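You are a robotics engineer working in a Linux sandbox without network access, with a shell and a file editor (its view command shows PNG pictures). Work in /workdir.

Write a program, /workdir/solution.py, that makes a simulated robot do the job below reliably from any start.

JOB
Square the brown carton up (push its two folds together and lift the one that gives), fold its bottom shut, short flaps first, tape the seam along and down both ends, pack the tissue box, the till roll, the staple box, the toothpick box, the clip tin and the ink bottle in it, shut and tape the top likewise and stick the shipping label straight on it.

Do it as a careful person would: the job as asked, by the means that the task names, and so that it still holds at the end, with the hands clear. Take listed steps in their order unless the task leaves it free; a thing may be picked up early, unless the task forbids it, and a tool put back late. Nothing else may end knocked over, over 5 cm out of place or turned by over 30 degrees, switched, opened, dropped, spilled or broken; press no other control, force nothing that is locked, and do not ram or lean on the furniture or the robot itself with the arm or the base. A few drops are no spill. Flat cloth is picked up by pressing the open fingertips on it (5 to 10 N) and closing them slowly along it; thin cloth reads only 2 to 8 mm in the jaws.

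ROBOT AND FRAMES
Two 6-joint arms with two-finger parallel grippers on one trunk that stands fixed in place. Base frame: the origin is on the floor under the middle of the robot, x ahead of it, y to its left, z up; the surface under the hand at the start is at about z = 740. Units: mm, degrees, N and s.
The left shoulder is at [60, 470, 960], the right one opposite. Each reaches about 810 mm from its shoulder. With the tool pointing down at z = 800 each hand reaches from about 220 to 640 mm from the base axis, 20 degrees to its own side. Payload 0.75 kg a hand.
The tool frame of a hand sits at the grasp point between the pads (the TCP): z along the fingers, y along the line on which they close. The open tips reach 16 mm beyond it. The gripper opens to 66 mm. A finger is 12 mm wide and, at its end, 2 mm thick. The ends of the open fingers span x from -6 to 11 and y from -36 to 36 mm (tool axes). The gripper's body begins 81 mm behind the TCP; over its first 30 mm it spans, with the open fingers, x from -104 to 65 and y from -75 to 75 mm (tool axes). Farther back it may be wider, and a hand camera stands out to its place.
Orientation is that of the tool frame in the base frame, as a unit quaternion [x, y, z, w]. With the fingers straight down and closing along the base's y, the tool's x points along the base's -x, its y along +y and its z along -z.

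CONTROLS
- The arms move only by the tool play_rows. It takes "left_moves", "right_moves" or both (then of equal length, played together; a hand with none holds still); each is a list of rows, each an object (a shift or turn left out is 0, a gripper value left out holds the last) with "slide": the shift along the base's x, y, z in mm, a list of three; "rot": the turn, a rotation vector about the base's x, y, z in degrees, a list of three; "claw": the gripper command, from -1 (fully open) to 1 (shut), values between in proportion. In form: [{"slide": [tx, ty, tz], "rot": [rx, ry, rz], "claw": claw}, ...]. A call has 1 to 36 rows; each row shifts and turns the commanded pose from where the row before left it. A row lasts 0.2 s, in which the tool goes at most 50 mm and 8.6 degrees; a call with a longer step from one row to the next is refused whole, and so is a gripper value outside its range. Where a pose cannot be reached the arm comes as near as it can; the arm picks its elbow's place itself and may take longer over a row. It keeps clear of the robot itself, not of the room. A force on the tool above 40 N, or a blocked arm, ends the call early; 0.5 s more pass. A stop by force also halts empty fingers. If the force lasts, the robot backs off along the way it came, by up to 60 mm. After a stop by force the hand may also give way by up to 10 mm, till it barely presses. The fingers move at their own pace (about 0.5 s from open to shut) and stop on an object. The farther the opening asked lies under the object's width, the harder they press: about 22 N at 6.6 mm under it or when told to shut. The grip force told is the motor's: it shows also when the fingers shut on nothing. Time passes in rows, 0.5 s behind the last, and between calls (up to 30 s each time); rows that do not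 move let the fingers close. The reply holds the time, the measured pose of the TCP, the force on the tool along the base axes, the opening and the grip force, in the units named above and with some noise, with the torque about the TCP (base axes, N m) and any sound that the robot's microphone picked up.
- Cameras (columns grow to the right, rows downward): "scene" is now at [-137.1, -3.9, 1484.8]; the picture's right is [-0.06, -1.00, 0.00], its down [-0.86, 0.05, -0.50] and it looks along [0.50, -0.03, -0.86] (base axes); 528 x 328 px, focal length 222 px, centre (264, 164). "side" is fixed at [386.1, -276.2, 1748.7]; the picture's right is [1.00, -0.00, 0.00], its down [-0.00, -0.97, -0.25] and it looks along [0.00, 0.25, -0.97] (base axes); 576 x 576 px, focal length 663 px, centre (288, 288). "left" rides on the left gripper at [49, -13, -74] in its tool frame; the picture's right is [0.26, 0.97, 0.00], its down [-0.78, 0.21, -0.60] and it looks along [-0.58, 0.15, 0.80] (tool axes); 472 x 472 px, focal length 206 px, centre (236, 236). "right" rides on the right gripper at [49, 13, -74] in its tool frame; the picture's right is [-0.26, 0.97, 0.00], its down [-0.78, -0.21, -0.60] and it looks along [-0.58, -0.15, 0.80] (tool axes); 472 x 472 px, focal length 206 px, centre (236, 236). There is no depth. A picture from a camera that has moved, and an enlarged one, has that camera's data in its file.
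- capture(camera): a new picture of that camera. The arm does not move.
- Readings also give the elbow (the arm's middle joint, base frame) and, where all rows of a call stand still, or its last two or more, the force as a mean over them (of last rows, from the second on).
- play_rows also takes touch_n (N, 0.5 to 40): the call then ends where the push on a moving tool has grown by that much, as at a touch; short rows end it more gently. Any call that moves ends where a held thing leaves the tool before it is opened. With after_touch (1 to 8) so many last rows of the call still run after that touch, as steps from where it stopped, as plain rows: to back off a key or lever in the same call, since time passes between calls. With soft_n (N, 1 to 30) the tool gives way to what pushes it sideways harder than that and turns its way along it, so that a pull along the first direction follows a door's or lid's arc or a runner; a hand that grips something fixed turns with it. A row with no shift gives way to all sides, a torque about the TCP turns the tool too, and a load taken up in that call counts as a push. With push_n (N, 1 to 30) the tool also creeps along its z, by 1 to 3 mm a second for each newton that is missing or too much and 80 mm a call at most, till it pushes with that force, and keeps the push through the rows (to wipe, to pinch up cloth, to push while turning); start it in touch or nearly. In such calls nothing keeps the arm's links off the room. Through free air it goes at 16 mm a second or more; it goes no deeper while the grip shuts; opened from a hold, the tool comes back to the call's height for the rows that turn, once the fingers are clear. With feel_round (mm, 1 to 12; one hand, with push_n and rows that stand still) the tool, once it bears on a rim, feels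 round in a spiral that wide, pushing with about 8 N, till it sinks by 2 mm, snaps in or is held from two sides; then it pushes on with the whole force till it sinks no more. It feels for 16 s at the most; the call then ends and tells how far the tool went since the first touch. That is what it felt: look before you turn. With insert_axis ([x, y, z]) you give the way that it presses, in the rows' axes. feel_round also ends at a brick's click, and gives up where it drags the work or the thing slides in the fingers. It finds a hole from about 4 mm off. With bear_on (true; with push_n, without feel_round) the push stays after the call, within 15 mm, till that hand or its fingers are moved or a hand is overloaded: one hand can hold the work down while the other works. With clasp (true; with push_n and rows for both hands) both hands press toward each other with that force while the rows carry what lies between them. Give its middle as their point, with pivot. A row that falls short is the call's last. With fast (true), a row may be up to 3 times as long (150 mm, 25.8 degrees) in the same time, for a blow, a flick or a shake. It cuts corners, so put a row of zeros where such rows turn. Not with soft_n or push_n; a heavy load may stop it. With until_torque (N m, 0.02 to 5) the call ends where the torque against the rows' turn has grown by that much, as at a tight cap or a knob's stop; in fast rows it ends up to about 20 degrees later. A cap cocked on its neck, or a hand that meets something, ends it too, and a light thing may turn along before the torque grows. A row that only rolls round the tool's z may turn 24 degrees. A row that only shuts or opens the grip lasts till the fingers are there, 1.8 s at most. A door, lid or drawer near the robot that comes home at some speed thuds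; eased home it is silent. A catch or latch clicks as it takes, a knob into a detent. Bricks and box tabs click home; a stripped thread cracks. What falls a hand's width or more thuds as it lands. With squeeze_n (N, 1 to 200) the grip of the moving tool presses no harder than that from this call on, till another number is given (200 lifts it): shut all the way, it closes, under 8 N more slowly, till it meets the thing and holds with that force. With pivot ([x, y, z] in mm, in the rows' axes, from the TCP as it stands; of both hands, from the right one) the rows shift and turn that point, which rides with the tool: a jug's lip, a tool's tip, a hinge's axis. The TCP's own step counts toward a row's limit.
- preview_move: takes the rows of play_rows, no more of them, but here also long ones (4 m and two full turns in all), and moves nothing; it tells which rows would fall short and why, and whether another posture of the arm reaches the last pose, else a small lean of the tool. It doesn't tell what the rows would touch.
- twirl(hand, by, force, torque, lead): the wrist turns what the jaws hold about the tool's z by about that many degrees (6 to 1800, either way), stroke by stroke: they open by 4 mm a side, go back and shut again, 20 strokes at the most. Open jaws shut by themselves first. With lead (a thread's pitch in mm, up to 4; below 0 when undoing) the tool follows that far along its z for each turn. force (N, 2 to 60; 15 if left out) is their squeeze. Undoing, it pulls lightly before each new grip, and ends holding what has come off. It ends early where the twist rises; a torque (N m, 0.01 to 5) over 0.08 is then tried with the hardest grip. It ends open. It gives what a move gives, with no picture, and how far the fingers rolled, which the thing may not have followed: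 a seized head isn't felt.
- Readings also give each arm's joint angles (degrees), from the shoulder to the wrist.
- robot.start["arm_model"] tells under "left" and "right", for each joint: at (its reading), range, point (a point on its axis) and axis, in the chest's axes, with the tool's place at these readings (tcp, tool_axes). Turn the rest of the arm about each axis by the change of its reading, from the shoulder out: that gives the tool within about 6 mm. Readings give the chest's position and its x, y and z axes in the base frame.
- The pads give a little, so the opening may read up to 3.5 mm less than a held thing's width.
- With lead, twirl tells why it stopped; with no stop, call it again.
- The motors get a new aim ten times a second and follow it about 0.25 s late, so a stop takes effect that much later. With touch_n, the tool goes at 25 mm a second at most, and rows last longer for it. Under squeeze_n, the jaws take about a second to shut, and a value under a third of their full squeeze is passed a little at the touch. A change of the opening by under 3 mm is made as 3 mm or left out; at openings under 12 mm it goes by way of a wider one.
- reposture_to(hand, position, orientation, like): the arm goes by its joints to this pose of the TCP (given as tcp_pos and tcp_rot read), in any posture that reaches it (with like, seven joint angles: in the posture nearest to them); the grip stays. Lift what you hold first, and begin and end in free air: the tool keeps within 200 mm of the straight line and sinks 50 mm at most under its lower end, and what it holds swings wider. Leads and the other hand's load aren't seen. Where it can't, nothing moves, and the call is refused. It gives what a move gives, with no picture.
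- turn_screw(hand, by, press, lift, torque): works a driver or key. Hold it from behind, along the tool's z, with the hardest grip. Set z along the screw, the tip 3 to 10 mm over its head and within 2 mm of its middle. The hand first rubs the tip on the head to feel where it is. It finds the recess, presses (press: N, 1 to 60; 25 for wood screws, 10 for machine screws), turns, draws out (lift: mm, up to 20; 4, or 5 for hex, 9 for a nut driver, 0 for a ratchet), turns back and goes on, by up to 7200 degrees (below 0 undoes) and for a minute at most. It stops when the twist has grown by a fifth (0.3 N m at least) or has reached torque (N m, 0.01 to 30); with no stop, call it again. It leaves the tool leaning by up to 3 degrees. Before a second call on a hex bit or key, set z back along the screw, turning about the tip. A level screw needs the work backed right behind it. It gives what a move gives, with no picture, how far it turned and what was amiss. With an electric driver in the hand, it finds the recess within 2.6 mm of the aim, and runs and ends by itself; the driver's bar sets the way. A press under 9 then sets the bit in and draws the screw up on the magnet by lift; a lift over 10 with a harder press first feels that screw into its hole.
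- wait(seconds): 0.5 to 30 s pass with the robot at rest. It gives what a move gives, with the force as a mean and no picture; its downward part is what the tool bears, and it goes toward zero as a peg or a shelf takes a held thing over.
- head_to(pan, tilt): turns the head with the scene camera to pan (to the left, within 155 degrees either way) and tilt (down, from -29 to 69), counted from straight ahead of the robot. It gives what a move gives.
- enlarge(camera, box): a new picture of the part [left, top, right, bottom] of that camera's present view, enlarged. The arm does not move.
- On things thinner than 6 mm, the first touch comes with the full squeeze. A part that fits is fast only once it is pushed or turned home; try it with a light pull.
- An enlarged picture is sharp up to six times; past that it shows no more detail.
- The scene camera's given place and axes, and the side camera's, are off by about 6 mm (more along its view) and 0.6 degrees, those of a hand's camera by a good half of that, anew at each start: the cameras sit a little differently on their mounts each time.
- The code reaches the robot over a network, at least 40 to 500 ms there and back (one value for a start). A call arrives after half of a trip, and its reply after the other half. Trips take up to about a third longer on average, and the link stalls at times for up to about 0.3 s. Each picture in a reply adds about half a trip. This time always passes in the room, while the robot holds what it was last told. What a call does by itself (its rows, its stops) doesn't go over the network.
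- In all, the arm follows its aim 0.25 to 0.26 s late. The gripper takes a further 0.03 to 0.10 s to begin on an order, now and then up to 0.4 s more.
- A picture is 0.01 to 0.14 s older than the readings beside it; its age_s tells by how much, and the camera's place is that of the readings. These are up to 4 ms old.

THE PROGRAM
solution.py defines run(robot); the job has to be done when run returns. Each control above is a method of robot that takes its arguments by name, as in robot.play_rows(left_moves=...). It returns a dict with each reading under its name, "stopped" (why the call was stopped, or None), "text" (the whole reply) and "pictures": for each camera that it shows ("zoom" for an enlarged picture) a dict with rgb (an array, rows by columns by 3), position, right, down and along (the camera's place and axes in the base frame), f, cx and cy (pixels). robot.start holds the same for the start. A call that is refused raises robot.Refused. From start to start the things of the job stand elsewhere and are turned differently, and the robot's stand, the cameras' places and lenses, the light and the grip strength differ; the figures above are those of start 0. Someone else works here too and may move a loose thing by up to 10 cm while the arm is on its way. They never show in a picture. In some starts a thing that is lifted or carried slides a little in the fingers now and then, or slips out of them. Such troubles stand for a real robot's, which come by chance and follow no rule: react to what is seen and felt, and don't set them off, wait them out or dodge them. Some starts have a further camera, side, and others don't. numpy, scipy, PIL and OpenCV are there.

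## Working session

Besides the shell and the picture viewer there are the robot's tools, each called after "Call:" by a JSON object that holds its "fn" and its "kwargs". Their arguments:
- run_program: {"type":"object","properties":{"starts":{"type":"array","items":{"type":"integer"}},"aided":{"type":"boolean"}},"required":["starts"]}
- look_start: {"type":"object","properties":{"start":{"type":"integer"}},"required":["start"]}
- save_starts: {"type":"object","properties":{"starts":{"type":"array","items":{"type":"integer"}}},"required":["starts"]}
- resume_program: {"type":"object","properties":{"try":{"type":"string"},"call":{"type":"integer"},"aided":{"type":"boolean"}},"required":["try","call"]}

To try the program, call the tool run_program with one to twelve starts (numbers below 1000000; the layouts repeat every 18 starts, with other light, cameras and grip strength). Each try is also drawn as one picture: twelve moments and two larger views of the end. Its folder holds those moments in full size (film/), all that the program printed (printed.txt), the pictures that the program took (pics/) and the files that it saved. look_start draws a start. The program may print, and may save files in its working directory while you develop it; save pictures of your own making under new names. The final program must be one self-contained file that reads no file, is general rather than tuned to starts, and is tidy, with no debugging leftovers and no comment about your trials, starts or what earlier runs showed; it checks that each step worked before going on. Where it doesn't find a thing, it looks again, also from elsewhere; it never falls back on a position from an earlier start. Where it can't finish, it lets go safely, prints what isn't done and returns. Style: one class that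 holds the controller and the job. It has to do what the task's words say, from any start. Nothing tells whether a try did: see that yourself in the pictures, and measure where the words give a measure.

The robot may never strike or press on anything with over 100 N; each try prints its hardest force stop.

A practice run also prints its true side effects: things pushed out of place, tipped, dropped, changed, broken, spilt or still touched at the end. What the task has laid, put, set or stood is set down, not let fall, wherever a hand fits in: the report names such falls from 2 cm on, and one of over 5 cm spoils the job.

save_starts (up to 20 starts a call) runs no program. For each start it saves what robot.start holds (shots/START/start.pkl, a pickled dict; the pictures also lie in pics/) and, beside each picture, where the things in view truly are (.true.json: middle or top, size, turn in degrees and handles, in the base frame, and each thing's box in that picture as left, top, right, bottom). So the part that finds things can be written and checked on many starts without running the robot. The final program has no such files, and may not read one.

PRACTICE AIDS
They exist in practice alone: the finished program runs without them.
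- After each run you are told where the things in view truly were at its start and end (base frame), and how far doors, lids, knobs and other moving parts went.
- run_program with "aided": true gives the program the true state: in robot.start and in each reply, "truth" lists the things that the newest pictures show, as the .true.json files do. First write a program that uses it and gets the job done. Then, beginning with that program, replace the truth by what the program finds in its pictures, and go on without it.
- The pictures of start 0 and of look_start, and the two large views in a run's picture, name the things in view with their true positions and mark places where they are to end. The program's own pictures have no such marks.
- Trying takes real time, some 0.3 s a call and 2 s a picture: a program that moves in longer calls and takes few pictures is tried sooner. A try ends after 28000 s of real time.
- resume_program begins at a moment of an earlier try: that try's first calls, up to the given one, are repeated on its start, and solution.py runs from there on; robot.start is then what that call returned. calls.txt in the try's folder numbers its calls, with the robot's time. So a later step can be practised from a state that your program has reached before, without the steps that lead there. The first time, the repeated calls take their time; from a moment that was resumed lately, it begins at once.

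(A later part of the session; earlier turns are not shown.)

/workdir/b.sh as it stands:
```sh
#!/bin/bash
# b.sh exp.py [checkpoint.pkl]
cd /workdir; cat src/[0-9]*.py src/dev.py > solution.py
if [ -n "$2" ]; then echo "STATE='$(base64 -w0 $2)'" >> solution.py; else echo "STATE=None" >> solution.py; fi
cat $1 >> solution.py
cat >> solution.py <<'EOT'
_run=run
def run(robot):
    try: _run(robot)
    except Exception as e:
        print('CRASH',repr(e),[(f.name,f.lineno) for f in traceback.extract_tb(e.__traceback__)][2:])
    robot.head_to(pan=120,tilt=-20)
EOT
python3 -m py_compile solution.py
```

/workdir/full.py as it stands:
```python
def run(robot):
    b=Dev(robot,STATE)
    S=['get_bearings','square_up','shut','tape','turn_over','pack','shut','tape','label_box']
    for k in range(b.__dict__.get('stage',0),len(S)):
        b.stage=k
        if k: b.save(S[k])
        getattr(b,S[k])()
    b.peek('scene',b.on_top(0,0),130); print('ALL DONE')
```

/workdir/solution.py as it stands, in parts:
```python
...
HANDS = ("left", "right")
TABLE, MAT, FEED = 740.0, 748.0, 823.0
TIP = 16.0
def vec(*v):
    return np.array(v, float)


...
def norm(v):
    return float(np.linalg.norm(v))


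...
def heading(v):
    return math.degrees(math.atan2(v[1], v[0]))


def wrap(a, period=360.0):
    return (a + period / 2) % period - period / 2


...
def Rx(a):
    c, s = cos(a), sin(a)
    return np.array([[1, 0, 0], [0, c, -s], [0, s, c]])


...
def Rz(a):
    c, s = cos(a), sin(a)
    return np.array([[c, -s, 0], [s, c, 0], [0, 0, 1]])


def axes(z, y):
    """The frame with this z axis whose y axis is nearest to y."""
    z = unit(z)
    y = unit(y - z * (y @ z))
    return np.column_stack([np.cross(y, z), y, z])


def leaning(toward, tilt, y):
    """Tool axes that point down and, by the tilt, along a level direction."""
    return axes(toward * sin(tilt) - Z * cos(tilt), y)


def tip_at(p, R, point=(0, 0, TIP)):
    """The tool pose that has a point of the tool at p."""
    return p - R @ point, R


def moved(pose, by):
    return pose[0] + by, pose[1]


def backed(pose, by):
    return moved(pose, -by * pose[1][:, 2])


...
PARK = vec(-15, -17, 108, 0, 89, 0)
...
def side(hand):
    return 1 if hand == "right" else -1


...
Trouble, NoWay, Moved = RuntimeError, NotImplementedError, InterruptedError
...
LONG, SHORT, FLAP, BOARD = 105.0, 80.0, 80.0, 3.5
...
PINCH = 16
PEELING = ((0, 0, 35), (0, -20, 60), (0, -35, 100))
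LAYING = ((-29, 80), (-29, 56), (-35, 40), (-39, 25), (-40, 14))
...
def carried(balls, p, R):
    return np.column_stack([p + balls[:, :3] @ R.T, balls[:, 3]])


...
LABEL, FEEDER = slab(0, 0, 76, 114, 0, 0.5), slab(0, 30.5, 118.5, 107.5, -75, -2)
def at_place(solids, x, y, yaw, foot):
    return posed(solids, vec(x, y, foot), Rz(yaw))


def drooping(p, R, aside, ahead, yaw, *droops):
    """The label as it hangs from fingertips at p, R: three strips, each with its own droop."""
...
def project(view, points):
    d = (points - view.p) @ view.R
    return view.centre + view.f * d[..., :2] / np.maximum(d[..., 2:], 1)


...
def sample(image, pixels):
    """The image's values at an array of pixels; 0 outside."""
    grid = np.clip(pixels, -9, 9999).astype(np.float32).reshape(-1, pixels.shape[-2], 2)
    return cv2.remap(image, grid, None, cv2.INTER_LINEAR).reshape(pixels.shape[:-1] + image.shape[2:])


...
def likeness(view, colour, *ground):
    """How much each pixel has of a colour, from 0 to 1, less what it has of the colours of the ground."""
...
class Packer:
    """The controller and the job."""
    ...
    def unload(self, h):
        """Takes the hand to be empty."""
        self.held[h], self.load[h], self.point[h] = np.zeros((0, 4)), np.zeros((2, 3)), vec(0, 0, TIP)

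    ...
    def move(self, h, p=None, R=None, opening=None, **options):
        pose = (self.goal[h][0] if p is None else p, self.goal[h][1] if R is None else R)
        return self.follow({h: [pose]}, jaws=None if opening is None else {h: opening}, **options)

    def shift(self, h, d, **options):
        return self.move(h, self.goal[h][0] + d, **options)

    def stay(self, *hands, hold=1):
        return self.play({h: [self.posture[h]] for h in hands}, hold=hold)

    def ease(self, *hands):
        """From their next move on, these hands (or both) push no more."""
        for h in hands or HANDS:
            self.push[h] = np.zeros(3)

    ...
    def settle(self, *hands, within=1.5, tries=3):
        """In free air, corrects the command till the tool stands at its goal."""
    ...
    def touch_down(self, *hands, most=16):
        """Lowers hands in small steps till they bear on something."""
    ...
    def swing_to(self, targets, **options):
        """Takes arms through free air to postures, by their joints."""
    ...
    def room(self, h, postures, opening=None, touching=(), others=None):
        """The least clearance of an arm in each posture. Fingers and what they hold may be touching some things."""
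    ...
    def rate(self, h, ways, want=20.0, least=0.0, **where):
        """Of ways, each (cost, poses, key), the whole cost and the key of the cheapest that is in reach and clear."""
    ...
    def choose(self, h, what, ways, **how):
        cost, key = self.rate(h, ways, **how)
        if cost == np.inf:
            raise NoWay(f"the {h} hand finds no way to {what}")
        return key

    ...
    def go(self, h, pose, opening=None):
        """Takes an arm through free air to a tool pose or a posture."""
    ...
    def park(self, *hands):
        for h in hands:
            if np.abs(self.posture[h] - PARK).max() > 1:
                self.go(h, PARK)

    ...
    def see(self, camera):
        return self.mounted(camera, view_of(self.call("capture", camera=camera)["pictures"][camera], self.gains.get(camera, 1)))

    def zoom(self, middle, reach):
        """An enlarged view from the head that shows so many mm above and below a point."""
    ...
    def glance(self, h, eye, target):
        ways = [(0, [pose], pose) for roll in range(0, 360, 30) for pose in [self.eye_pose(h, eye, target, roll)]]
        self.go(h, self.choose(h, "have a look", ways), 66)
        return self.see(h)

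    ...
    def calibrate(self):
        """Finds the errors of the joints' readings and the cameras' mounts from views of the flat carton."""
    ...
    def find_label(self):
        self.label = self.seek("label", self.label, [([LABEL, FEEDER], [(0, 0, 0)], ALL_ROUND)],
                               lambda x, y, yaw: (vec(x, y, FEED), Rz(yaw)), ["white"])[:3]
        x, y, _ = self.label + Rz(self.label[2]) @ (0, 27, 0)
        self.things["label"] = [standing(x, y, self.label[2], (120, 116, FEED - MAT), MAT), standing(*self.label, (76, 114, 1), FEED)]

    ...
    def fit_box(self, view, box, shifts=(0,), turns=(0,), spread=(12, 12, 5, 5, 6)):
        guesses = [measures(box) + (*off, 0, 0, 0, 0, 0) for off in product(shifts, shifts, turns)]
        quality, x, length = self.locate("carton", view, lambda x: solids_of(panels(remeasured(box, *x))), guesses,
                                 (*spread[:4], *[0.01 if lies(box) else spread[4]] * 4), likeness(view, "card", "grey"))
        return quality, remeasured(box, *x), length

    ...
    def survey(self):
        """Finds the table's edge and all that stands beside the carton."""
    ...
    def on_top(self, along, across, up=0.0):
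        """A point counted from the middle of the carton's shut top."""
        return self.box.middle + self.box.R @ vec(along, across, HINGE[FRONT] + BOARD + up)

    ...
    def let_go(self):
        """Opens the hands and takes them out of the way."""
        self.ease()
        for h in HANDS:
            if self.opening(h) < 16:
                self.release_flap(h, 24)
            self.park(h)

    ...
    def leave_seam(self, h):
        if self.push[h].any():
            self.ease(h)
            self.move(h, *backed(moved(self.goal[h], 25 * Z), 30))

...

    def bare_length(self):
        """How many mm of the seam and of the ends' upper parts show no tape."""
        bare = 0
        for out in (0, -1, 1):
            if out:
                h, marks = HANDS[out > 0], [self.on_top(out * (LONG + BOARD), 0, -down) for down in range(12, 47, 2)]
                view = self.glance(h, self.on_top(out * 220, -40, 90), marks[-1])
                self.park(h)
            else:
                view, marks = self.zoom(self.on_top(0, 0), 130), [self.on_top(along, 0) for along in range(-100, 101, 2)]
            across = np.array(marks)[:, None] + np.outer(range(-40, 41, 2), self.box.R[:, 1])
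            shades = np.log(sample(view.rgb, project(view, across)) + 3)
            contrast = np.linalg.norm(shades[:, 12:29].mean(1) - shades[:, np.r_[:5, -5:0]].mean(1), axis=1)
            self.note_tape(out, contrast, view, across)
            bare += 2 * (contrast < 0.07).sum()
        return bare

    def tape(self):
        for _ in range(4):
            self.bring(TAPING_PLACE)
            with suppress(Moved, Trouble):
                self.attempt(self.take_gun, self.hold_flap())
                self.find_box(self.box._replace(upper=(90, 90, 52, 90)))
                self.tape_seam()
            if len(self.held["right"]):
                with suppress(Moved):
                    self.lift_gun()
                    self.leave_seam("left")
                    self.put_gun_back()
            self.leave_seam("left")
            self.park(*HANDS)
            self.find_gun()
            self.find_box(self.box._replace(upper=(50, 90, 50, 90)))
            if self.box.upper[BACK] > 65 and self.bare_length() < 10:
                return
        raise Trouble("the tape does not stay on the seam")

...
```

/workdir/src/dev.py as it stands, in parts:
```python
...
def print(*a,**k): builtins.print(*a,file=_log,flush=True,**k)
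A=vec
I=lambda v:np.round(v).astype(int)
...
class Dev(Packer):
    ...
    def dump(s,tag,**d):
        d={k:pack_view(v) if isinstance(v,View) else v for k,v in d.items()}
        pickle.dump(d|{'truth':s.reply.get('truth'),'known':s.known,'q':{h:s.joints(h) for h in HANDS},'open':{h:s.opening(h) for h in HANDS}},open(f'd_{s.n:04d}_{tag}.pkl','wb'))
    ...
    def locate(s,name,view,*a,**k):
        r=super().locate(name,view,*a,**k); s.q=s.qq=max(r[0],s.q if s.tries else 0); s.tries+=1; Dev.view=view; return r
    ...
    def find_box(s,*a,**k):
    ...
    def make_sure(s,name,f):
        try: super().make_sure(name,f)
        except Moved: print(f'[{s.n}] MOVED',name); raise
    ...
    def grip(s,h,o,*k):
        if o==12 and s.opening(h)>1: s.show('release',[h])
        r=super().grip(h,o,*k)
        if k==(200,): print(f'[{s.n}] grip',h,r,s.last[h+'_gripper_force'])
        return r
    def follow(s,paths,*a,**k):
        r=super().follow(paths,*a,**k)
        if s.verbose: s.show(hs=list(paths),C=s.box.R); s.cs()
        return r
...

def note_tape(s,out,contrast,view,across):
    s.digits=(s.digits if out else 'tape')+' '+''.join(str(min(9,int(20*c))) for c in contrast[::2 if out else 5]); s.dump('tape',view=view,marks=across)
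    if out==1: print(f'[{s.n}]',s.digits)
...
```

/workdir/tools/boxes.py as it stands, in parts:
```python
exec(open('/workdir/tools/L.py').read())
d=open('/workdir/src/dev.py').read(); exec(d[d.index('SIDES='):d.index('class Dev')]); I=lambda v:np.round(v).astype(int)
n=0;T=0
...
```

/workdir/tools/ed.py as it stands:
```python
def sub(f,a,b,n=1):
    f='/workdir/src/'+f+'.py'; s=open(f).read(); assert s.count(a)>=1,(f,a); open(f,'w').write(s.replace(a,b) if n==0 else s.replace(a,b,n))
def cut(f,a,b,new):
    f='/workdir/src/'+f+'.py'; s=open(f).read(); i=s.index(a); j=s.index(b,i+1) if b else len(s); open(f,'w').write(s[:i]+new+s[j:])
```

```bash
cd /workdir && cat src/2_shapes.py
```

```text
# Shapes. A block is (axes, middle, half sizes); balls are rows of x, y, z, radius.

LONG, SHORT, FLAP, BOARD = 105.0, 80.0, 80.0, 3.5
HINGE = (50.5, 47.0, 50.5, 47.0)
FRONT, RIGHT, BACK, LEFT = range(4)
# Where the hands work best on the standing carton: x, y and yaw, and the room that it needs there.
FOLDING_PLACE, TAPING_PLACE, PACKING_PLACE = (380, -200, -75, 20), (370, -205, -84, 18), (420, -400, -95, 35)


Box = namedtuple("Box", "middle R corner upper lower", defaults=(90.0, (0, 0, 0, 0), (0, 0, 0, 0)))


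def panels(box):
    """The carton's blocks: wall, upper flap and lower flap of each side. Flaps count inward."""
    a, b = X * LONG, Rz(box.corner)[:, 0] * SHORT
    blocks = []
    for k, (at, along) in enumerate(((-b, a), (a, b), (b, -a), (-a, -b))):
        S, half = box.R @ Rz(heading(along)), norm(along)
        at = box.middle + box.R @ at - S[:, 1] * BOARD / 2
        blocks.append((S, at, vec(half, BOARD / 2, HINGE[k])))
        for end, fold in ((1, box.upper[k]), (-1, box.lower[k])):
            F = S @ Rx(-end * fold)
            blocks.append((F, at + end * (S[:, 2] * HINGE[k] + F[:, 2] * FLAP / 2), vec(half - 3, BOARD / 2, FLAP / 2)))
    return blocks


def lying(x, y, yaw, corner=2.0):
    """The carton lying on its front wall, whose middle is at x, y."""
    R = Rz(yaw) @ Rx(90)
    return Box(vec(x, y, TABLE + BOARD) + R @ Rz(corner)[:, 0] * SHORT, R, corner)


def upright(x, y, yaw, corner=90.0):
    return Box(vec(x, y, TABLE + HINGE[FRONT] + FLAP), Rz(yaw), corner)


def measures(box):
    return vec(*box.middle[:2], heading(box.R[:, 0]), box.corner, *box.upper)


def remeasured(box, x, y, yaw, corner, *upper):
    """The carton in the same attitude with other measures."""
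    z = TABLE + BOARD + SHORT * sin(corner) if lies(box) else box.middle[2]
    return Box(vec(x, y, z), Rz(yaw - heading(box.R[:, 0])) @ box.R, corner, upper, box.lower)


def folded(box, k, fold):
    return box._replace(upper=(*box.upper[:k], fold, *box.upper[k + 1:]))


def lies(box):
    return box.R[2, 2] < 0.7


def flat_carton(*place):
    return panels(lying(*place))


def on_flap(box, k, along, out, fold=None):
    """A point in an upper flap at some fold, and the flap's axes: along the hinge, inward, outward."""
    F, middle, _ = panels(box if fold is None else folded(box, k, fold))[3 * k + 1]
    return middle + F @ (along, 0, out - FLAP / 2), F


def pinching(box, k, along, out, slant, flip, fold=None):
    """The tool pose that has an upper flap between the fingertips; the tool slants along the hinge."""
    p, F = on_flap(box, k, along, out, fold)
    return tip_at(p, F @ leaning(X, slant, flip * Y))


def standing(x, y, yaw, size, foot=TABLE):
    return Rz(yaw), vec(x, y, foot + size[2] / 2), vec(*size) / 2


def round_thing(x, y, radius, height, foot):
    return [standing(x, y, yaw, (1.92 * radius, 0.8 * radius, height), foot) for yaw in (0, 45, 90, 135)]


# Goods in the order of packing: colour, size, width and depth of the grip, berth in the carton, what is under it there,
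# and the turn by which it has tumbled.
Good = namedtuple("Good", "colour size width depth berth on tumble", defaults=(None, (0, 0, 0)))
GOODS = {"staple box": Good("yellow", (64, 38, 26), 38, 14, (-51, -28, 223)),
         "toothpick box": Good("blue", (60, 34, 30), 34, 15, (-51, -28, 223), "staple box"),
         "tissue box": Good("green", (70, 46, 40), 46, 16, (54, 28, 47)),
         "clip tin": Good("red", (48, 48, 28), 48, 15, (54, 28, 47), "tissue box"),
         "till roll": Good("white", (45, 45, 57), 45, 16, (-61, 39, 133)),
         "ink bottle": Good("ink", (32, 32, 63), 18, 11, (5, -49, 257))}
STOWING_TILT = 28


def is_round(good):
    return good.size[0] == good.size[1]


def tumbled(good):
    """The ways in which one of the goods may lie after a fall: pitched over, or on its side."""
    a, b, c = good.size
    ways = [good._replace(size=(c, b, a), width=b, depth=min(27, a / 2 + 4), tumble=(0, 90, 0))]
    return ways if is_round(good) else ways + [good._replace(size=(a, c, b), width=c, tumble=(90, 0, 0))]


def good_blocks(good, x, y, yaw, foot):
    size = good.size
    return round_thing(x, y, size[0] / 2, size[2], foot) if is_round(good) else [standing(x, y, yaw, size, foot)]


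def good_balls(good, x, y, yaw, foot):
    (a, b, _), r = good.size, min(good.size) / 2
    return carried(np.array([(i * (a / 2 - r), j * (b / 2 - r), r, r + 2) for i in (-1, 1) for j in (-1, 1)]),
                   vec(x, y, foot), Rz(yaw))


def taking(good, x, y, yaw, foot, tilt):
    """The tool pose that has one of the goods between the fingertips."""
    return tip_at(vec(x, y, foot + good.size[2] - good.depth), Rz(yaw) @ leaning(X, tilt, Y))


def rights(good, tilt):
    """Whether a thing has pitched over and a hand that takes it at this tilt can stand it up."""
    return good.tumble[1] > 0 and tilt < -30


def putting(good, x, y, yaw, foot, tilt):
    """The tool pose that sets down what was taken at a tilt."""
    if rights(good, tilt):
        return tip_at(vec(x, y, foot + good.size[0] / 2), Rz(yaw) @ leaning(X, tilt + 90, Y))
    return taking(good, x, y, yaw, foot, tilt)


# The tape gun's axes: x toward its nose, y against the way it tapes, z away from the side on which it lies.
GRIP, ROLLER, REEL, NOSE = vec(-90, -17, 0), vec(141.5, -50, 0), vec(38, 8.8, 0), vec(153.5, -50, -29)
GUN_MIDDLE, GUN_WEIGHT = vec(20, -8, 0), 4.0
GUN_BALLS = np.array([(*(REEL + Rz(a)[:, 0] * 30), 29) for a in range(0, 360, 45)] + [(x, -17, 0, 14) for x in (-140, -40)]
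                     + [(x, y, z, 12) for x, y in (ROLLER[:2], (118, -28), (105, -45)) for z in (-17, 0, 17)])
PLATE = ((-38, -33), (151, -52), (70, 21.3), (-38, 23.7))
GUN_SOLE = np.array([(*p, -29) for k in range(4) for p in np.linspace(PLATE[k - 1], PLATE[k], 12)] + [(-150, -17, -14.5)]
                    + [REEL + Rz(a) @ (54, 0, -24) for a in range(0, 360, 30)])
SLOPES = np.array(list(product(range(-12, 13), repeat=2))) / 100

# The gun's way: the roller's place along, across and over the carton's top, the gun's lean, and its push ahead and down.
PASSING = ((140, 15, 80, 20), (0, 15, 80, 22), (-140, 10, 76, 29), (-142, 0, -10, 14), (-138, 0, -43, 8))
TO_THE_END = ((-128, 0, -41, 6),)
UP_THE_END = tuple((-120.5, *step, 3, 0) for step in ((0, -41, 6), (3, -30, 6), (3, -18, 7), (3, -7, 8)))
OVER_THE_EDGE = ((-126, 0, -5, 10), (-128, 8, 68, 26), (-90, 8, 68, 18), (-90, 4, 40, 12), (-90, 0, 17, 8))
ALONG_THE_SEAM = tuple((along, 0, 12, 8, 0, 7) for along in (-90, -80, *range(-56, 95, 25)))
ROUND_THE_EDGE = ((94, 0, 16, 8), (106, 0, 26, 25), (122, 0, 22, 55), (134, 0, 6, 74), (132, 0, -12, 80))
DOWN_THE_END = tuple((120.5, 0, up, 80, -4.5, 0) for up in (-12, -22, -32, -41))
TAPING = ((TO_THE_END, UP_THE_END), (OVER_THE_EDGE, ALONG_THE_SEAM), (ROUND_THE_EDGE, DOWN_THE_END))
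CUTTING = tuple((120.5, 0, -41, lean, -3, 0) for lean in (65, 52, 45, 38, 31, 25))


def gun_blocks(p, R):
    parts = [standing(-87, -17, 0, (130, 22, 32), -16), *round_thing(*REEL[:2], 55, 54, -29),
             *round_thing(*ROLLER[:2], 12, 54, -29), standing(112, -32, 0, (36, 30, 54), -29)]
    return [(R @ S, p + R @ middle, half) for S, middle, half in parts]


def holding_gun(p, R, angle, back=0.0, high=0.0):
    """The tool pose that holds the gun at p, R by its handle, with the fingers at an angle to it."""
    return tip_at(p + R @ (GRIP + (-back, 0, 7 + high)), R @ axes(vec(cos(angle), 0, -sin(angle)), Y), (0, 0, 3))


# The label: how deep it is pinched, the fingertips' way off the feeder, and their way along and over the carton's top.
PINCH = 16
PEELING = ((0, 0, 35), (0, -20, 60), (0, -35, 100))
LAYING = ((-29, 80), (-29, 56), (-35, 40), (-39, 25), (-40, 14))


def border(a, b):
    """Points along the border of a rectangle with these half sides."""
    return np.array([(x, y) for x in np.linspace(-a, a, 2 + int(a / 8)) for y in np.linspace(-b, b, 2 + int(b / 8))
                     if abs(x) == a or abs(y) == b])


def carried(balls, p, R):
    return np.column_stack([p + balls[:, :3] @ R.T, balls[:, 3]])


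# Squaring up: the corner's angle, how far the front wall is lifted, the hands' tilts, and their push.
SQUARING = ((2, 0, 26, 33, 0), (7, 0, 26, 33, 15), (16, 0, 26, 32, 13), (28, 0, 26, 30, 7), (42, 0, 26, 28, 4),
            (55, 0, 26, 26, 3), (60, 5, 27, 25, 2), (70, 12, 30, 25, 2), (80, 20, 35, 25, 2), (90, 26, 42, 25, 2),
            (100, 30, 48, 25, 2), (110, 34, 52, 26, 2), (120, 42, 54, 30, 2), (130, 53, 56, 40, 2),
            (135, 57, 58, 45, 2))
EASING = ((130, 53, 56, 40, 1), (120, 42, 54, 30, 1), (110, 32, 52, 25, 0.7), (100, 20, 48, 25, 0.7),
          (92, 8, 44, 25, 0.5), (85, 3, 42, 25, 0))
# Standing it up: how far it is rolled, and the part of its way that it has gone.
STANDING = ((0, 0), (15, 0.1), (30, 0.25), (45, 0.45), (60, 0.7), (75, 0.9), (90, 1))


def at_folds(place, corner, lift, left_tilt, right_tilt, off=0.0):
    """The tool poses that have the fingertips at the two folds of the lying carton."""
    u, v, _ = Rz(place[2]).T
    foot = vec(*place[:2], TABLE + BOARD) + u * LONG - v * 20
    left = foot - u * (2 * LONG * cos(lift) + off) + Z * 2 * LONG * sin(lift)
    right = foot + u * (2 * SHORT * cos(corner - lift) + off) + Z * 2 * SHORT * sin(corner - lift)
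    return {"left": tip_at(left, leaning(u, left_tilt, v), TOE), "right": tip_at(right, leaning(-u, right_tilt, -v), TOE)}


def gaps(balls, blocks):
    """The distance from each ball to the nearest block."""
    R, middle, half = map(np.array, zip(*blocks))
    local = (balls[:, :3] @ np.concatenate(R, 1)).reshape(len(balls), -1, 3) - np.einsum("bi,bij->bj", middle, R)
    out = np.abs(local) - half
    return (np.linalg.norm(np.maximum(out, 0), axis=2) + np.minimum(out.max(2), 0)).min(1) - balls[:, 3]


def apart(a, b):
    return (cdist(a[:, :3], b[:, :3]) - a[:, 3:] - b[:, 3]).min()
```

```bash
cd /workdir && sed -n 1,400p src/2_sight.py | grep -n "^def \|\"\"\"" ; grep -n "def fit" -A62 src/2_sight.py; cat tools/ed.py; cat tools/L.py; ls runs | tail -20
```

```text
5:def prism(polygon, low, high):
9:def slab(x, y, length, width, low, high):
13:def drum(x, y, radius, low, high):
18:def solids_of(blocks):
22:def posed(solids, p, R):
31:def at_place(solids, x, y, yaw, foot):
35:def drooping(p, R, aside, ahead, yaw, *droops):
36:    """The label as it hangs from fingertips at p, R: three strips, each with its own droop."""
45:def good_solids(good):
54:def good_shape(good):
59:def good_colours(good):
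63:def first_hit(solids, origin, directions):
64:    """The multiple of each direction at which its ray meets a solid, and the normal there."""
78:def edge_marks(solids, step):
79:    """Marks along the solids' edges: the numbers of an edge's two corners and the part of the way between them."""
89:def placed(solids, marks, on=0.0):
100:def view_of(picture, gains=1):
106:def nudged(view, by):
110:def project(view, points):
115:def rays(view, pixels):
119:def on_level(view, pixels, z):
124:def shown(view, pixels, border=3):
128:def sample(image, pixels):
129:    """The image's values at an array of pixels; 0 outside."""
134:def level_grid(middle, reach, z, step):
135:    """The points of a level square, with x along the rows and y along the columns."""
140:def balance(view, points, colour=(1, 1, 1)):
141:    """The gains that give most of some points a known colour in a camera's pictures."""
147:def warmth(rgb):
148:    """About 0.18 on card and wood, about 0 on grey."""
152:def seen_edges(view, solids, step, clutter=((), ())):
153:    """The marks on the edges that a view shows, their outward normals in the picture, and which are on the outline.
155:    The clutter is the solids and the balls that may hide them."""
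177:def likeness(view, colour, *ground):
178:    """How much each pixel has of a colour, from 0 to 1, less what it has of the colours of the ground."""
189:def edge_profiles(view, at, normal, run, tint):
190:    """How sharp an edge runs across each normal at each distance, from 0 to 1; less where the tint is not inside it."""
202:def fit(view, shape, guess, spread, tint=None, clutter=((), ())):
203:    """The numbers near a guess for which a shape's edges lie on the picture's, how well (0 to 1), and over what length."""
226:def spots(view, tint, z):
227:    """The places on a level at which a view shows much of a tint, the likeliest first."""
234:def card_edges(view, at, normal, reach):
235:    """Where card gives way to grey along each normal, and whether it does."""
246:def register(view, place):
247:    """The view moved till it sees the flat carton at a place, and that pose's covariance; or None."""
281:def best_match(image, patterns):
282:    """The pattern that best matches an image somewhere: score, key, and the place of its middle."""
290:def find_flat_carton(view):
291:    """The rough place of the flat carton in a view of the table, or None."""
303:def table_edge(view, y):
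304:    """How far ahead the table's top begins, or comes into view, at some y."""
202:def fit(view, shape, guess, spread, tint=None, clutter=((), ())):
203-    """The numbers near a guess for which a shape's edges lie on the picture's, how well (0 to 1), and over what length."""
204-    x, spread, dice = np.array(guess, float), np.array(spread, float), np.random.default_rng(0)
205-    step = max(4, np.ptp(np.hstack(shape(x)), axis=(0, 1)).max() / 22)
206-    for scale, width in ((1, 4), (0.35, 2.2), (0.12, 1.5)):
207-        marks, normal, outer = seen_edges(view, shape(x), step, clutter)
208-        if len(marks) < 20:
209-            return 0.0, x, 0.0
210-        at, weight = project(view, placed(shape(x), marks)), (1 + outer) / ((1 + outer).sum() + 12)
211-        slopes = np.array([((project(view, placed(shape(x + d), marks)) - at) * normal).sum(1) * 100 for d in np.diag(spread / 100)])
212-        reach = int(np.clip(2.5 * scale * np.linalg.norm(slopes, axis=0).max(), 6, 60))
213-        run, tent = np.arange(-reach, reach + 0.1, 0.5), -(np.arange(-8, 9) / 2 / width) ** 2
214-        profiles = grey_dilation(edge_profiles(view, at, normal, run, tint), structure=tent[None])
215-        mean, scatter = np.zeros(len(x)), np.eye(len(x)) * scale ** 2
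216-        for count in (1500, 500, 300, 200, 200, 200):
217-            tries = dice.multivariate_normal(mean, scatter, count)
218-            cells = np.clip(2 * (tries @ slopes + reach) + 0.5, 0, 4 * reach).astype(int)
219-            scores = profiles[np.arange(len(at)), cells] @ weight
220-            best = tries[np.argsort(0.003 * ((tries + (x - guess) / spread) ** 2).sum(1) - scores)[:24]]
221-            mean, scatter = best[:8].mean(0), np.cov(best.T) + scatter / 8
222-        x = x + mean * spread
223-    return float(scores.max()), x, (scores.max() - CHANCE) * (1 + outer).sum() * step
224-
225-
226-def spots(view, tint, z):
227-    """The places on a level at which a view shows much of a tint, the likeliest first."""
228-    grid = level_grid((450, -100), 660, z, 4)
229-    amount = cv2.GaussianBlur(sample(np.maximum(tint, 0), project(view, grid)), (0, 0), 3)
230-    peaks = (amount == cv2.dilate(amount, np.ones((9, 9)))) & (amount > 0.12)
231-    return grid[peaks][np.argsort(-amount[peaks])]
232-
233-
234-def card_edges(view, at, normal, reach):
235-    """Where card gives way to grey along each normal, and whether it does."""
236-    run = np.arange(-reach - 3, reach + 3.1, 0.5)
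237-    strip = sample(view.rgb, at[:, None] + run[:, None] * normal[:, None])
238-    warm = warmth(strip)
239-    fall = -gaussian_filter1d(warm, 1.5, axis=1, order=1)
240-    i, j = np.arange(len(at)), fall[:, 6:-6].argmax(1) + 6
241-    found = (warm[i, j - 6] - warm[i, j + 6] > 0.08) & (strip[i, j + 6].mean(1) > 0.3 * strip[i, j - 6].mean(1))
242-    a, b, c = fall[i, j - 1], fall[i, j], fall[i, j + 1]
243-    return at + normal * (run[j] + 0.5 * np.clip((a - c) / (2 * (a - 2 * b + c) - 1e-9), -1, 1))[:, None], found
244-
245-
246-def register(view, place):
247-    """The view moved till it sees the flat carton at a place, and that pose's covariance; or None."""
248-    def outline(view, step):
249-        marks, normal, outer = seen_edges(view, solids, step)
250-        outer &= first_hit(solids, view.p, rays(view, project(view, placed(solids, marks)) + 8 * normal))[0] > 1e8
251-        return placed(solids, marks[outer]), normal[outer]
252-
253-    solids = solids_of(flat_carton(*place))
254-    points, normal = outline(view, 16)
255-    if len(points) < 30:
256-        return None
257-    at = project(view, points)
258-    probes = rays(view, np.array([at - 7 * normal, at + 7 * normal]))
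259-    turns = np.stack(np.meshgrid(*[np.arange(-12, 13, 2.0)] * 3), -1).reshape(-1, 3)
260-    turned = np.einsum("snj,tji->tsni", probes, Rotation.from_rotvec(np.radians(turns)).as_matrix())
261-    card = np.clip((warmth(view.rgb) - 0.09) / 0.05, -1, 1) * (view.rgb.mean(2) > 40)
262-    votes = sample(card, project(view, view.p + turned)).mean(2)
263-    by = np.r_[0, 0, 0, turns[np.argmax(votes[:, 0] - votes[:, 1])]]
264-    for reach in (10, 7, 5, 3, 3):
def sub(f,a,b,n=1):
    f='/workdir/src/'+f+'.py'; s=open(f).read(); assert s.count(a)>=1,(f,a); open(f,'w').write(s.replace(a,b) if n==0 else s.replace(a,b,n))
def cut(f,a,b,new):
    f='/workdir/src/'+f+'.py'; s=open(f).read(); i=s.index(a); j=s.index(b,i+1) if b else len(s); open(f,'w').write(s[:i]+new+s[j:])
import glob,pickle,json,sys,os,time
sys.path.insert(0,'/workdir/tools')
from mont import mont
_src=''.join(open(f).read() for f in sorted(glob.glob('/workdir/src/[0-9]*.py')))
open('/workdir/out/lib.py','w').write(_src)
exec(compile(_src,'/workdir/out/lib.py','exec'))
np.set_printoptions(precision=1,suppress=True,linewidth=200)
A=vec
def bgr(v): return np.ascontiguousarray(np.clip(v.rgb if hasattr(v,'rgb') else v,0,255).astype(np.uint8)[:,:,::-1])
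def dots(im,uv,col=(0,255,0),r=1):
    for q in np.reshape(uv,(-1,2)):
        if abs(q).max()<5000: cv2.circle(im,(int(round(q[0]*8)),int(round(q[1]*8))),int(r*8),col,-1,cv2.LINE_AA,3)
    return im
def V(t): return View(t[0].astype(np.float32),*t[1:])
def load(f): return pickle.load(open(f,'rb'))
def draw(im,view,solids,col=(0,255,0),clutter=((),()),step=5,k=1):
    m,n,o=seen_edges(view,solids,step,clutter); return dots(im,(project(view,placed(solids,m))+.5)*k-.5,col,.7)
def big(v,k): return cv2.resize(bgr(v),None,fx=k,fy=k,interpolation=cv2.INTER_CUBIC)
def tag(im,t): cv2.putText(im,str(t),(3,15),0,.5,(0,255,255)); return im
import zlib
class Off(Packer):
    def __init__(s,f):
        d=load(f); s.d=d; s.__dict__.update(pickle.loads(zlib.decompress(d['state']))); s.view=V(d['view']); s.args=d['args']
        if 'box' in s.__dict__: s.box=Box(*s.box)
        s.fits=[]; s.forms={k:Good(*v) for k,v in s.__dict__.get('forms',GOODS).items()}
    def zoom(s,*a): return s.view
    def see(s,*a): return s.view
    def views(s,*a): yield s.view
    def locate(s,name,view,shape,*a,**k):
        r=super().locate(name,view,shape,*a,**k); s.fits.append((r[0],r[1],shape)); return r
    def pic(s,k=1):
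        q,x,shape=max(s.fits,key=lambda f:f[0]); return tag(draw(big(s.view,k),s.view,shape(x),k=k),f'{q:.2f}')
def grid(ims,cols=3):
    h,w=max(i.shape[0] for i in ims),max(i.shape[1] for i in ims); o=np.zeros((h*-(-len(ims)//cols),w*cols,3),np.uint8)
    for k,i in enumerate(ims): o[k//cols*h:k//cols*h+i.shape[0],k%cols*w:k%cols*w+i.shape[1]]=i
    cv2.imwrite('/workdir/out/m.png',o)
123_start59
124_start59
125_start55
125_start56
125_start57
125_start58
125_start61
125_start62
125_start66
125_start69
125_start83
125_start85
126_start62
127_start57
128_start62
129_start57
130_start57
131_start52
131_start57
131_start70
```

```bash
cd /workdir && grep -h "held label" runs/1[12]*/log.txt; grep -n "LABEL\|FEEDER" src/2_sight.py; sed -n 1,60p src/2_sight.py; cat l.sh r.sh; ls runs/125_start55 | tail -12; ls runs/125_start55/pics | tail -3; du -sh runs; df -h /workdir | tail -1
```

```text
held label 0.62 [ 4.8 -3.1 -1.4 24.1 35.5 35.9] [-3.  -0.4  0. ]
held label 0.64 [-6.1 -4.3  0.6 27.4 32.1 32. ] [0.9 2.7 0. ]
held label 0.67 [-1.6 -5.5 -0.7 20.6 33.3 33.4] [-1.  -0.8  0. ]
held label 0.61 [-4.3 -1.9 -1.4 25.4 36.  36.6] [ 0.  -0.4  0. ]
held label 0.6 [ 0.4  5.   0.5 19.9 34.3 33.8] [ 1.  -0.2  0. ]
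held label 0.61 [ 1.7 -1.   0.6 21.1 34.5 32.4] [-0.4 -0.3  0. ]
held label 0.68 [-5.6 -0.3  0.3 20.9 33.8 31.9] [0.8 0.  0. ]
held label 0.61 [ 1.9 -0.5 -0.4 20.6 34.5 32.2] [-0.5  0.7  0. ]
held label 0.6 [ 3.8 -1.5 -0.3 23.1 32.9 33.6] [-2.3 -1.1  0. ]
held label 0.62 [ 0.6 -4.7  0.1 21.4 32.9 33.3] [-0.8 -1.2  0. ]
held label 0.64 [-1.2  3.5 -0.4 24.8 33.3 32.6] [-1.1 -1.2  0. ]
held label 0.64 [ 0.2  0.5  0.9 20.3 32.8 33.1] [ 0.9 -1.   0. ]
held label 0.61 [ 2.4 -1.1 -1.6 21.2 32.4 32.8] [-0.6 -2.5  0. ]
held label 0.67 [ 1.7  1.3  0.7 22.  33.  32.5] [ 0.4 -1.   0. ]
held label 0.64 [ 0.2 -2.3  1.4 18.  30.2 33. ] [ 1.3 -0.6  0. ]
28:LABEL, FEEDER = slab(0, 0, 76, 114, 0, 0.5), slab(0, 30.5, 118.5, 107.5, -75, -2)


# Solids, as the cameras see them. A solid is a convex prism: the corners of its lower and of its upper face.

def prism(polygon, low, high):
    return np.array([[(x, y, z) for x, y in polygon] for z in (low, high)], float)


def slab(x, y, length, width, low, high):
    return prism(vec(x, y) + np.array([(1, 1), (-1, 1), (-1, -1), (1, -1)]) * (length / 2, width / 2), low, high)


def drum(x, y, radius, low, high):
    turns = np.linspace(0, 360, 12 + int(radius / 2), endpoint=False)
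    return prism([(x + radius * cos(a), y + radius * sin(a)) for a in turns], low, high)


def solids_of(blocks):
    return [middle + slab(0, 0, 2, 2, -1, 1) * half @ R.T for R, middle, half in blocks]


def posed(solids, p, R):
    return [p + solid @ R.T for solid in solids]


GUN = [slab(-86, -17.4, 127.5, 20, -14.5, 14.5), drum(*REEL[:2], 53.7, -24, 24), drum(*REEL[:2], 38, 0, 24.4),
       drum(*ROLLER[:2], 12, -27, 27), prism(PLATE, -29, -27)]
LABEL, FEEDER = slab(0, 0, 76, 114, 0, 0.5), slab(0, 30.5, 118.5, 107.5, -75, -2)


def at_place(solids, x, y, yaw, foot):
    return posed(solids, vec(x, y, foot), Rz(yaw))


def drooping(p, R, aside, ahead, yaw, *droops):
    """The label as it hangs from fingertips at p, R: three strips, each with its own droop."""
    strips, p = [], p + R @ (aside, 0, 0)
    for k, droop in enumerate(droops):
        S = R @ Rz(yaw) @ Rx(-droop)
        p = p + S[:, 1] * (38 if k else 38 - PINCH + ahead)
        strips += posed([slab(0, -19, 76, 38, 0, 0.2)], p, S)
    return strips


def good_solids(good):
    R = turn(good.tumble).round()
    a, b, c = np.abs(R @ good.size)
    parts = [drum(0, 0, a / 2, 0, c) if a == b else slab(0, 0, a, b, 0, c)]
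    if good.colour == "ink":
        parts = [drum(0, 0, a / 2, 0, 39), drum(0, 0, 9, 50, c)]
    return posed(parts, (Z * good.size[2] - R[:, 2] * c) / 2, R)


def good_shape(good):
    marks = [(x, 0, 0.7 * good.size[2]) for x in ((-26, 0, 14) if good.colour == "ink" and good.tumble[1] else [0])]
    return good_solids(good), marks, [0] if is_round(good) else ALL_ROUND if good.colour == "ink" else ALL_ROUND[6:]


def good_colours(good):
    return [good.colour, "card"] + ["grey"] * (good.colour in ("yellow", "green", "blue"))
#!/bin/bash
# l.sh RUN [tail]
grep -v -e "stops so far" -e "^\[[0-9]*\] -\?[0-9.]* [0-9]* -\?[0-9]* [0-9]* " /workdir/runs/$1/log.txt | grep -v "^\[[45][0-9]\] .* moved" | sed 's/  */ /g; s/\[ /[/g; s/ TRUE.*//; s/CHECKPOINT/CK/' | cut -c1-200 | tail -${2:-100}
#!/bin/bash
r=$(ls /workdir/runs | tail -1); echo $r; sed 's/  */ /g; s/\[ /[/g' /workdir/runs/$r/log.txt | cut -c1-${2:-200} | tail -${1:-100}
v_0871_held.pkl
v_0873_held.pkl
v_0875_held.pkl
v_0877_held.pkl
v_0879_held.pkl
v_0881_held.pkl
v_0885_held.pkl
v_0892_seek.pkl
v_0893_box.pkl
v_0901_seek.pkl
v_0902_box.pkl
v_0907_seek.pkl
967_zoom.png
981_right.json
981_right.png
6.7G	runs
/dev/vda        252G  8.3G   73G  11% /
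```

```bash
cd /workdir && cp -r src old/src_ctx_$(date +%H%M) && cat > src/9_label.py <<'EOF'

    # ---- the label ----

    def laying(self, skew, flip, spin, along, across):
        """The left hand's poses for laying the label on a long flap, and the label's place and axes there."""
        p, R = self.on_top(along, across), self.box.R @ Rz(spin)
        return [tip_at(p + R @ (0, *at), R @ Rx(-20) @ axes(Rz(skew) @ Y, flip * Z)) for at in LAYING], p, R

    def plan_label(self):
        """The left hand's poses for peeling the label, and the way to lay it."""
        start, ways = vec(*self.label[:2], FEED) + Rz(self.label[2]) @ (0, PINCH - 57, 0), []
        for skew, flip in product(range(-70, 71, 5), (1, -1)):
            peels, lays = [], []
            for dip in (15, 20, 25):
                pose = tip_at(start, leaning(Rz(self.label[2] + skew) @ Y, 90 - dip, flip * Z))
                poses = [backed(pose, 35), pose] + [moved(pose, Rz(self.label[2]) @ by) for by in PEELING]
                peels.append((abs(dip - 15), poses, poses))
            for spin, along, across in product((-90, 90), (0, -12, -24, -36), (-40, 40)):
                way = (skew, flip, spin, along, across)
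                poses = self.laying(*way)[0]
                lays.append((across / 20 - along / 6, poses + [backed(poses[-1], 45)], way))
            a, peel = self.rate("left", peels, want=14, least=2, opening=20, touching=("label",))
            b, way = self.rate("left", lays, want=14, least=2, opening=12, touching=("carton",))
            ways.append((a + b + (skew / 12) ** 2, peel, way))
        cost, peel, way = min(ways, key=first)
        if cost == np.inf:
            raise NoWay("the left hand finds no way to bring the label to the carton")
        return peel, way

    def peel_label(self):
        """Takes the label off its feeder; tells the way to lay it."""
        self.find_label()
        self.find_box()
        peel, way = self.plan_label()
        self.go("left", peel[0], 20)
        self.settle("left")
        self.make_sure("label", self.find_label)
        self.move("left", *peel[1], step=8)
        self.settle("left")
        self.grip("left", 0, 200)
        self.follow({"left": peel[2:]}, step=10)
        self.find_box()
        return way

    def find_held_label(self, p, R):
        """How far the held label is beside its place on the carton and turned from it, as the right hand sees it."""
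        view, tip = self.see("right"), self.tip("left")
        guesses = [(0, 0, yaw, 24, 34, 34) for yaw in range(-24, 25, 8)]
        quality, x, _ = self.locate("carton", view, lambda x: drooping(tip, R, *x), guesses, (4, 4, 4, 5, 6, 8),
                                    likeness(view, "white", "card"))
        if quality < 0.4:
            raise Moved("the label is not in the hand")
        box = self.fit_box(view, self.box, spread=(4, 4, 0.01, 0.01, 0.01))[1]
        return (tip - p + self.box.middle - box.middle) @ R[:, 0] + x[0], x[2]

    def dab(self, pose):
        self.move("right", *moved(pose, 14 * Z), step=15)
        self.move("right", *pose, step=5)
        self.push["right"] = -8 * Z
        self.stay("right", hold=2)

    def stick_label(self):
        """The left hand lays the label on the carton and the right one presses it down; tells where it should lie."""
        lay, p, R = self.laying(*self.peel_label())
        self.held["left"] = carried(LABEL_BALLS, vec(0, 0, TIP), lay[0][1].T @ R)
        self.go("left", lay[0])
        self.settle("left")
        self.unload("left")
        ways = []
        for tilt, flip in product(range(-40, 41, 8), (1, -1)):
            S = leaning(-R[:, 1], tilt, -flip * R[:, 0])
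            poses = [tip_at(p + R @ at, S) for at in ((0, 58, 110), (0, 38, 0))]
            ways.append((abs(tilt - 20) / 4 - 10 * flip, poses, poses))
        over, press = self.choose("right", "the label", ways, opening=40, touching=("carton",))
        self.go("right", over, 40)
        aside, yaw = self.find_held_label(p, R)
        lay = [tip_at(tcp + S[:, 2] * TIP - aside * R[:, 0], Rz(-yaw) @ S) for tcp, S in lay]
        self.move("left", *lay[0])
        self.settle("left", within=1)
        self.follow({"left": lay[1:]}, step=5)
        self.dab(press)
        self.grip("left", 12)
        self.follow({"left": [backed(lay[-1], 45), moved(backed(lay[-1], 70), 60 * Z)]}, step=8)
        for back in (38, 76):
            self.ease()
            self.shift("right", 14 * Z)
            self.dab(moved(press, -back * R[:, 1]))
        self.leave_seam("right")
        self.park(*HANDS)
        return vec(*p[:2], heading(R[:, 0]))

    def check_label(self, place):
        self.find_box()
        top = self.on_top(0, 0)
        view, guesses = self.zoom(top, 130), [place + (0, 0, yaw) for yaw in (-12, 0, 12)]
        quality, x, _ = self.locate("carton", view, lambda x: at_place([LABEL], *x, top[2]), guesses, (10, 10, 5),
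                                    likeness(view, "white", "card"))
        if quality < 0.45 or abs(wrap(x[2] - heading(self.box.R[:, 1]), 180)) > 8:
            raise Trouble("the label does not lie straight on the carton")

    def label_box(self):
        for _ in range(4):
            with suppress(Moved):
                return self.check_label(self.stick_label())
            self.let_go()
        raise Trouble("the label does not stay in the fingers")

    # ---- the job ----

    def attempt(self, step, *args):
        """Takes a step; and again if the thing that it is about has moved."""
        for _ in range(3):
            with suppress(Moved):
                return step(*args)
        return step(*args)

    def get_bearings(self):
        self.swing_to({h: PARK for h in HANDS})
        self.calibrate()
        self.survey()

    def set_down(self, h):
        """Lowers what a hand holds onto whatever is under it."""
        for _ in range(8):
            gap = self.room(h, [self.posture[h]])[0]
            if gap > 4:
                self.shift(h, -gap * Z, step=15)
        self.touch_down(h, most=60)
        self.unload(h)
        self.grip(h, 66)

    def give_up(self):
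        """Sets down what the hands hold and takes them out of the way, as far as that can be done."""
        for h in reversed(HANDS):
            with suppress(Trouble, Moved, self.robot.Refused):
                self.leave_seam(h)
                if len(self.held[h]):
                    self.set_down(h)
        with suppress(Trouble, Moved, self.robot.Refused):
            self.let_go()

    def work(self):
        steps = [("find the things", self.get_bearings), ("square the carton up", self.square_up),
                 ("fold the bottom shut", self.shut), ("tape the bottom", self.tape),
                 ("turn the carton over", self.turn_over), ("pack the goods", self.pack),
                 ("fold the top shut", self.shut), ("tape the top", self.tape), ("stick the label on", self.label_box)]
        for k, (_, step) in enumerate(steps):
            try:
                step()
            except (Trouble, Moved, self.robot.Refused) as why:
                self.give_up()
                print(f"Stopped: {why}. Not done: " + ", ".join(name for name, _ in steps[k:]) + ".")
                return
        print("The carton is packed, taped and labelled.")


def run(robot):
    Packer(robot).work()
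EOF
python3 - <<'EOF'
exec(open('/workdir/tools/ed.py').read())
sub('2_shapes','''LAYING = ((-29, 80), (-29, 56), (-35, 40), (-39, 25), (-40, 14))
''','''LAYING = ((-29, 80), (-29, 56), (-35, 40), (-39, 25), (-40, 14))
LABEL_BALLS = np.array([(x, y, -0.7 * y, 16) for x in (-25, 25) for y in (25, 50, 75)])
''')
cut('7_tape','    def bare_length(self):','    def tape(self):','''    def tape_contrast(self, view, marks):
        """How much the strip on which the tape belongs differs from the card beside it, at each of some marks."""
        across = np.array(marks)[:, None] + np.outer(range(-40, 41, 2), self.box.R[:, 1])
        shades = np.log(sample(view.rgb, project(view, across)) + 3)
        return np.linalg.norm(shades[:, 12:29].mean(1) - shades[:, np.r_[:5, -5:0]].mean(1), axis=1)

    def bare_length(self):
        """How many mm of the seam and of the ends' upper parts show no tape."""
        seam = [self.on_top(along, 0) for along in range(-100, 101, 2)]
        contrasts = [self.tape_contrast(self.zoom(self.on_top(0, 0), 130), seam)]
        for h in HANDS:
            end = [self.on_top(side(h) * (LONG + BOARD), 0, -down) for down in range(12, 47, 2)]
            contrasts.append(self.tape_contrast(self.glance(h, self.on_top(side(h) * 220, -40, 90), end[-1]), end))
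            self.park(h)
        return 2 * (np.concatenate(contrasts) < 0.07).sum()

''')
s=open('/workdir/src/dev.py').read()
i=s.index('def note_tape')
s=s[:i]+'''def tape_contrast(s,view,marks):
    c=Packer.tape_contrast(s,view,marks); top=len(marks)>50
    s.digits=('tape' if top else s.digits)+' '+''.join(str(min(9,int(20*x))) for x in c[::5 if top else 2]); s.dump('tape',view=view,marks=marks)
    if s.digits.count(' ')==3: print(f'[{s.n}]',s.digits)
    return c
Dev.tape_contrast=tape_contrast
def check_label(s,place):
    f=s.locate
    def g(*a,**k): s.fitted=f(*a,**k); return s.fitted
    s.locate=g
    try: Packer.check_label(s,place)
    finally:
        del s.locate; q,x,_=s.fitted; print('label q=%.2f'%q,'at',I((A(*x[:2],0)-s.box.middle)@s.box.R)[:2],'yaw %.1f'%wrap(x[2]-heading(s.box.R[:,1]),180))
Dev.check_label=check_label
'''
open('/workdir/src/dev.py','w').write(s)
EOF
cat > c.sh <<'EOF'
#!/bin/bash
# clean build
cd /workdir; cat src/[0-9]*.py > solution.py; python3 -m py_compile solution.py; python3 -m pyflakes solution.py 2>/dev/null; wc -l solution.py
EOF
chmod +x c.sh; ./c.sh; awk 'length>120' solution.py | wc -l; awk 'length>130' solution.py | wc -l; ./b.sh full.py
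```

```text
2217 solution.py
36
9
```

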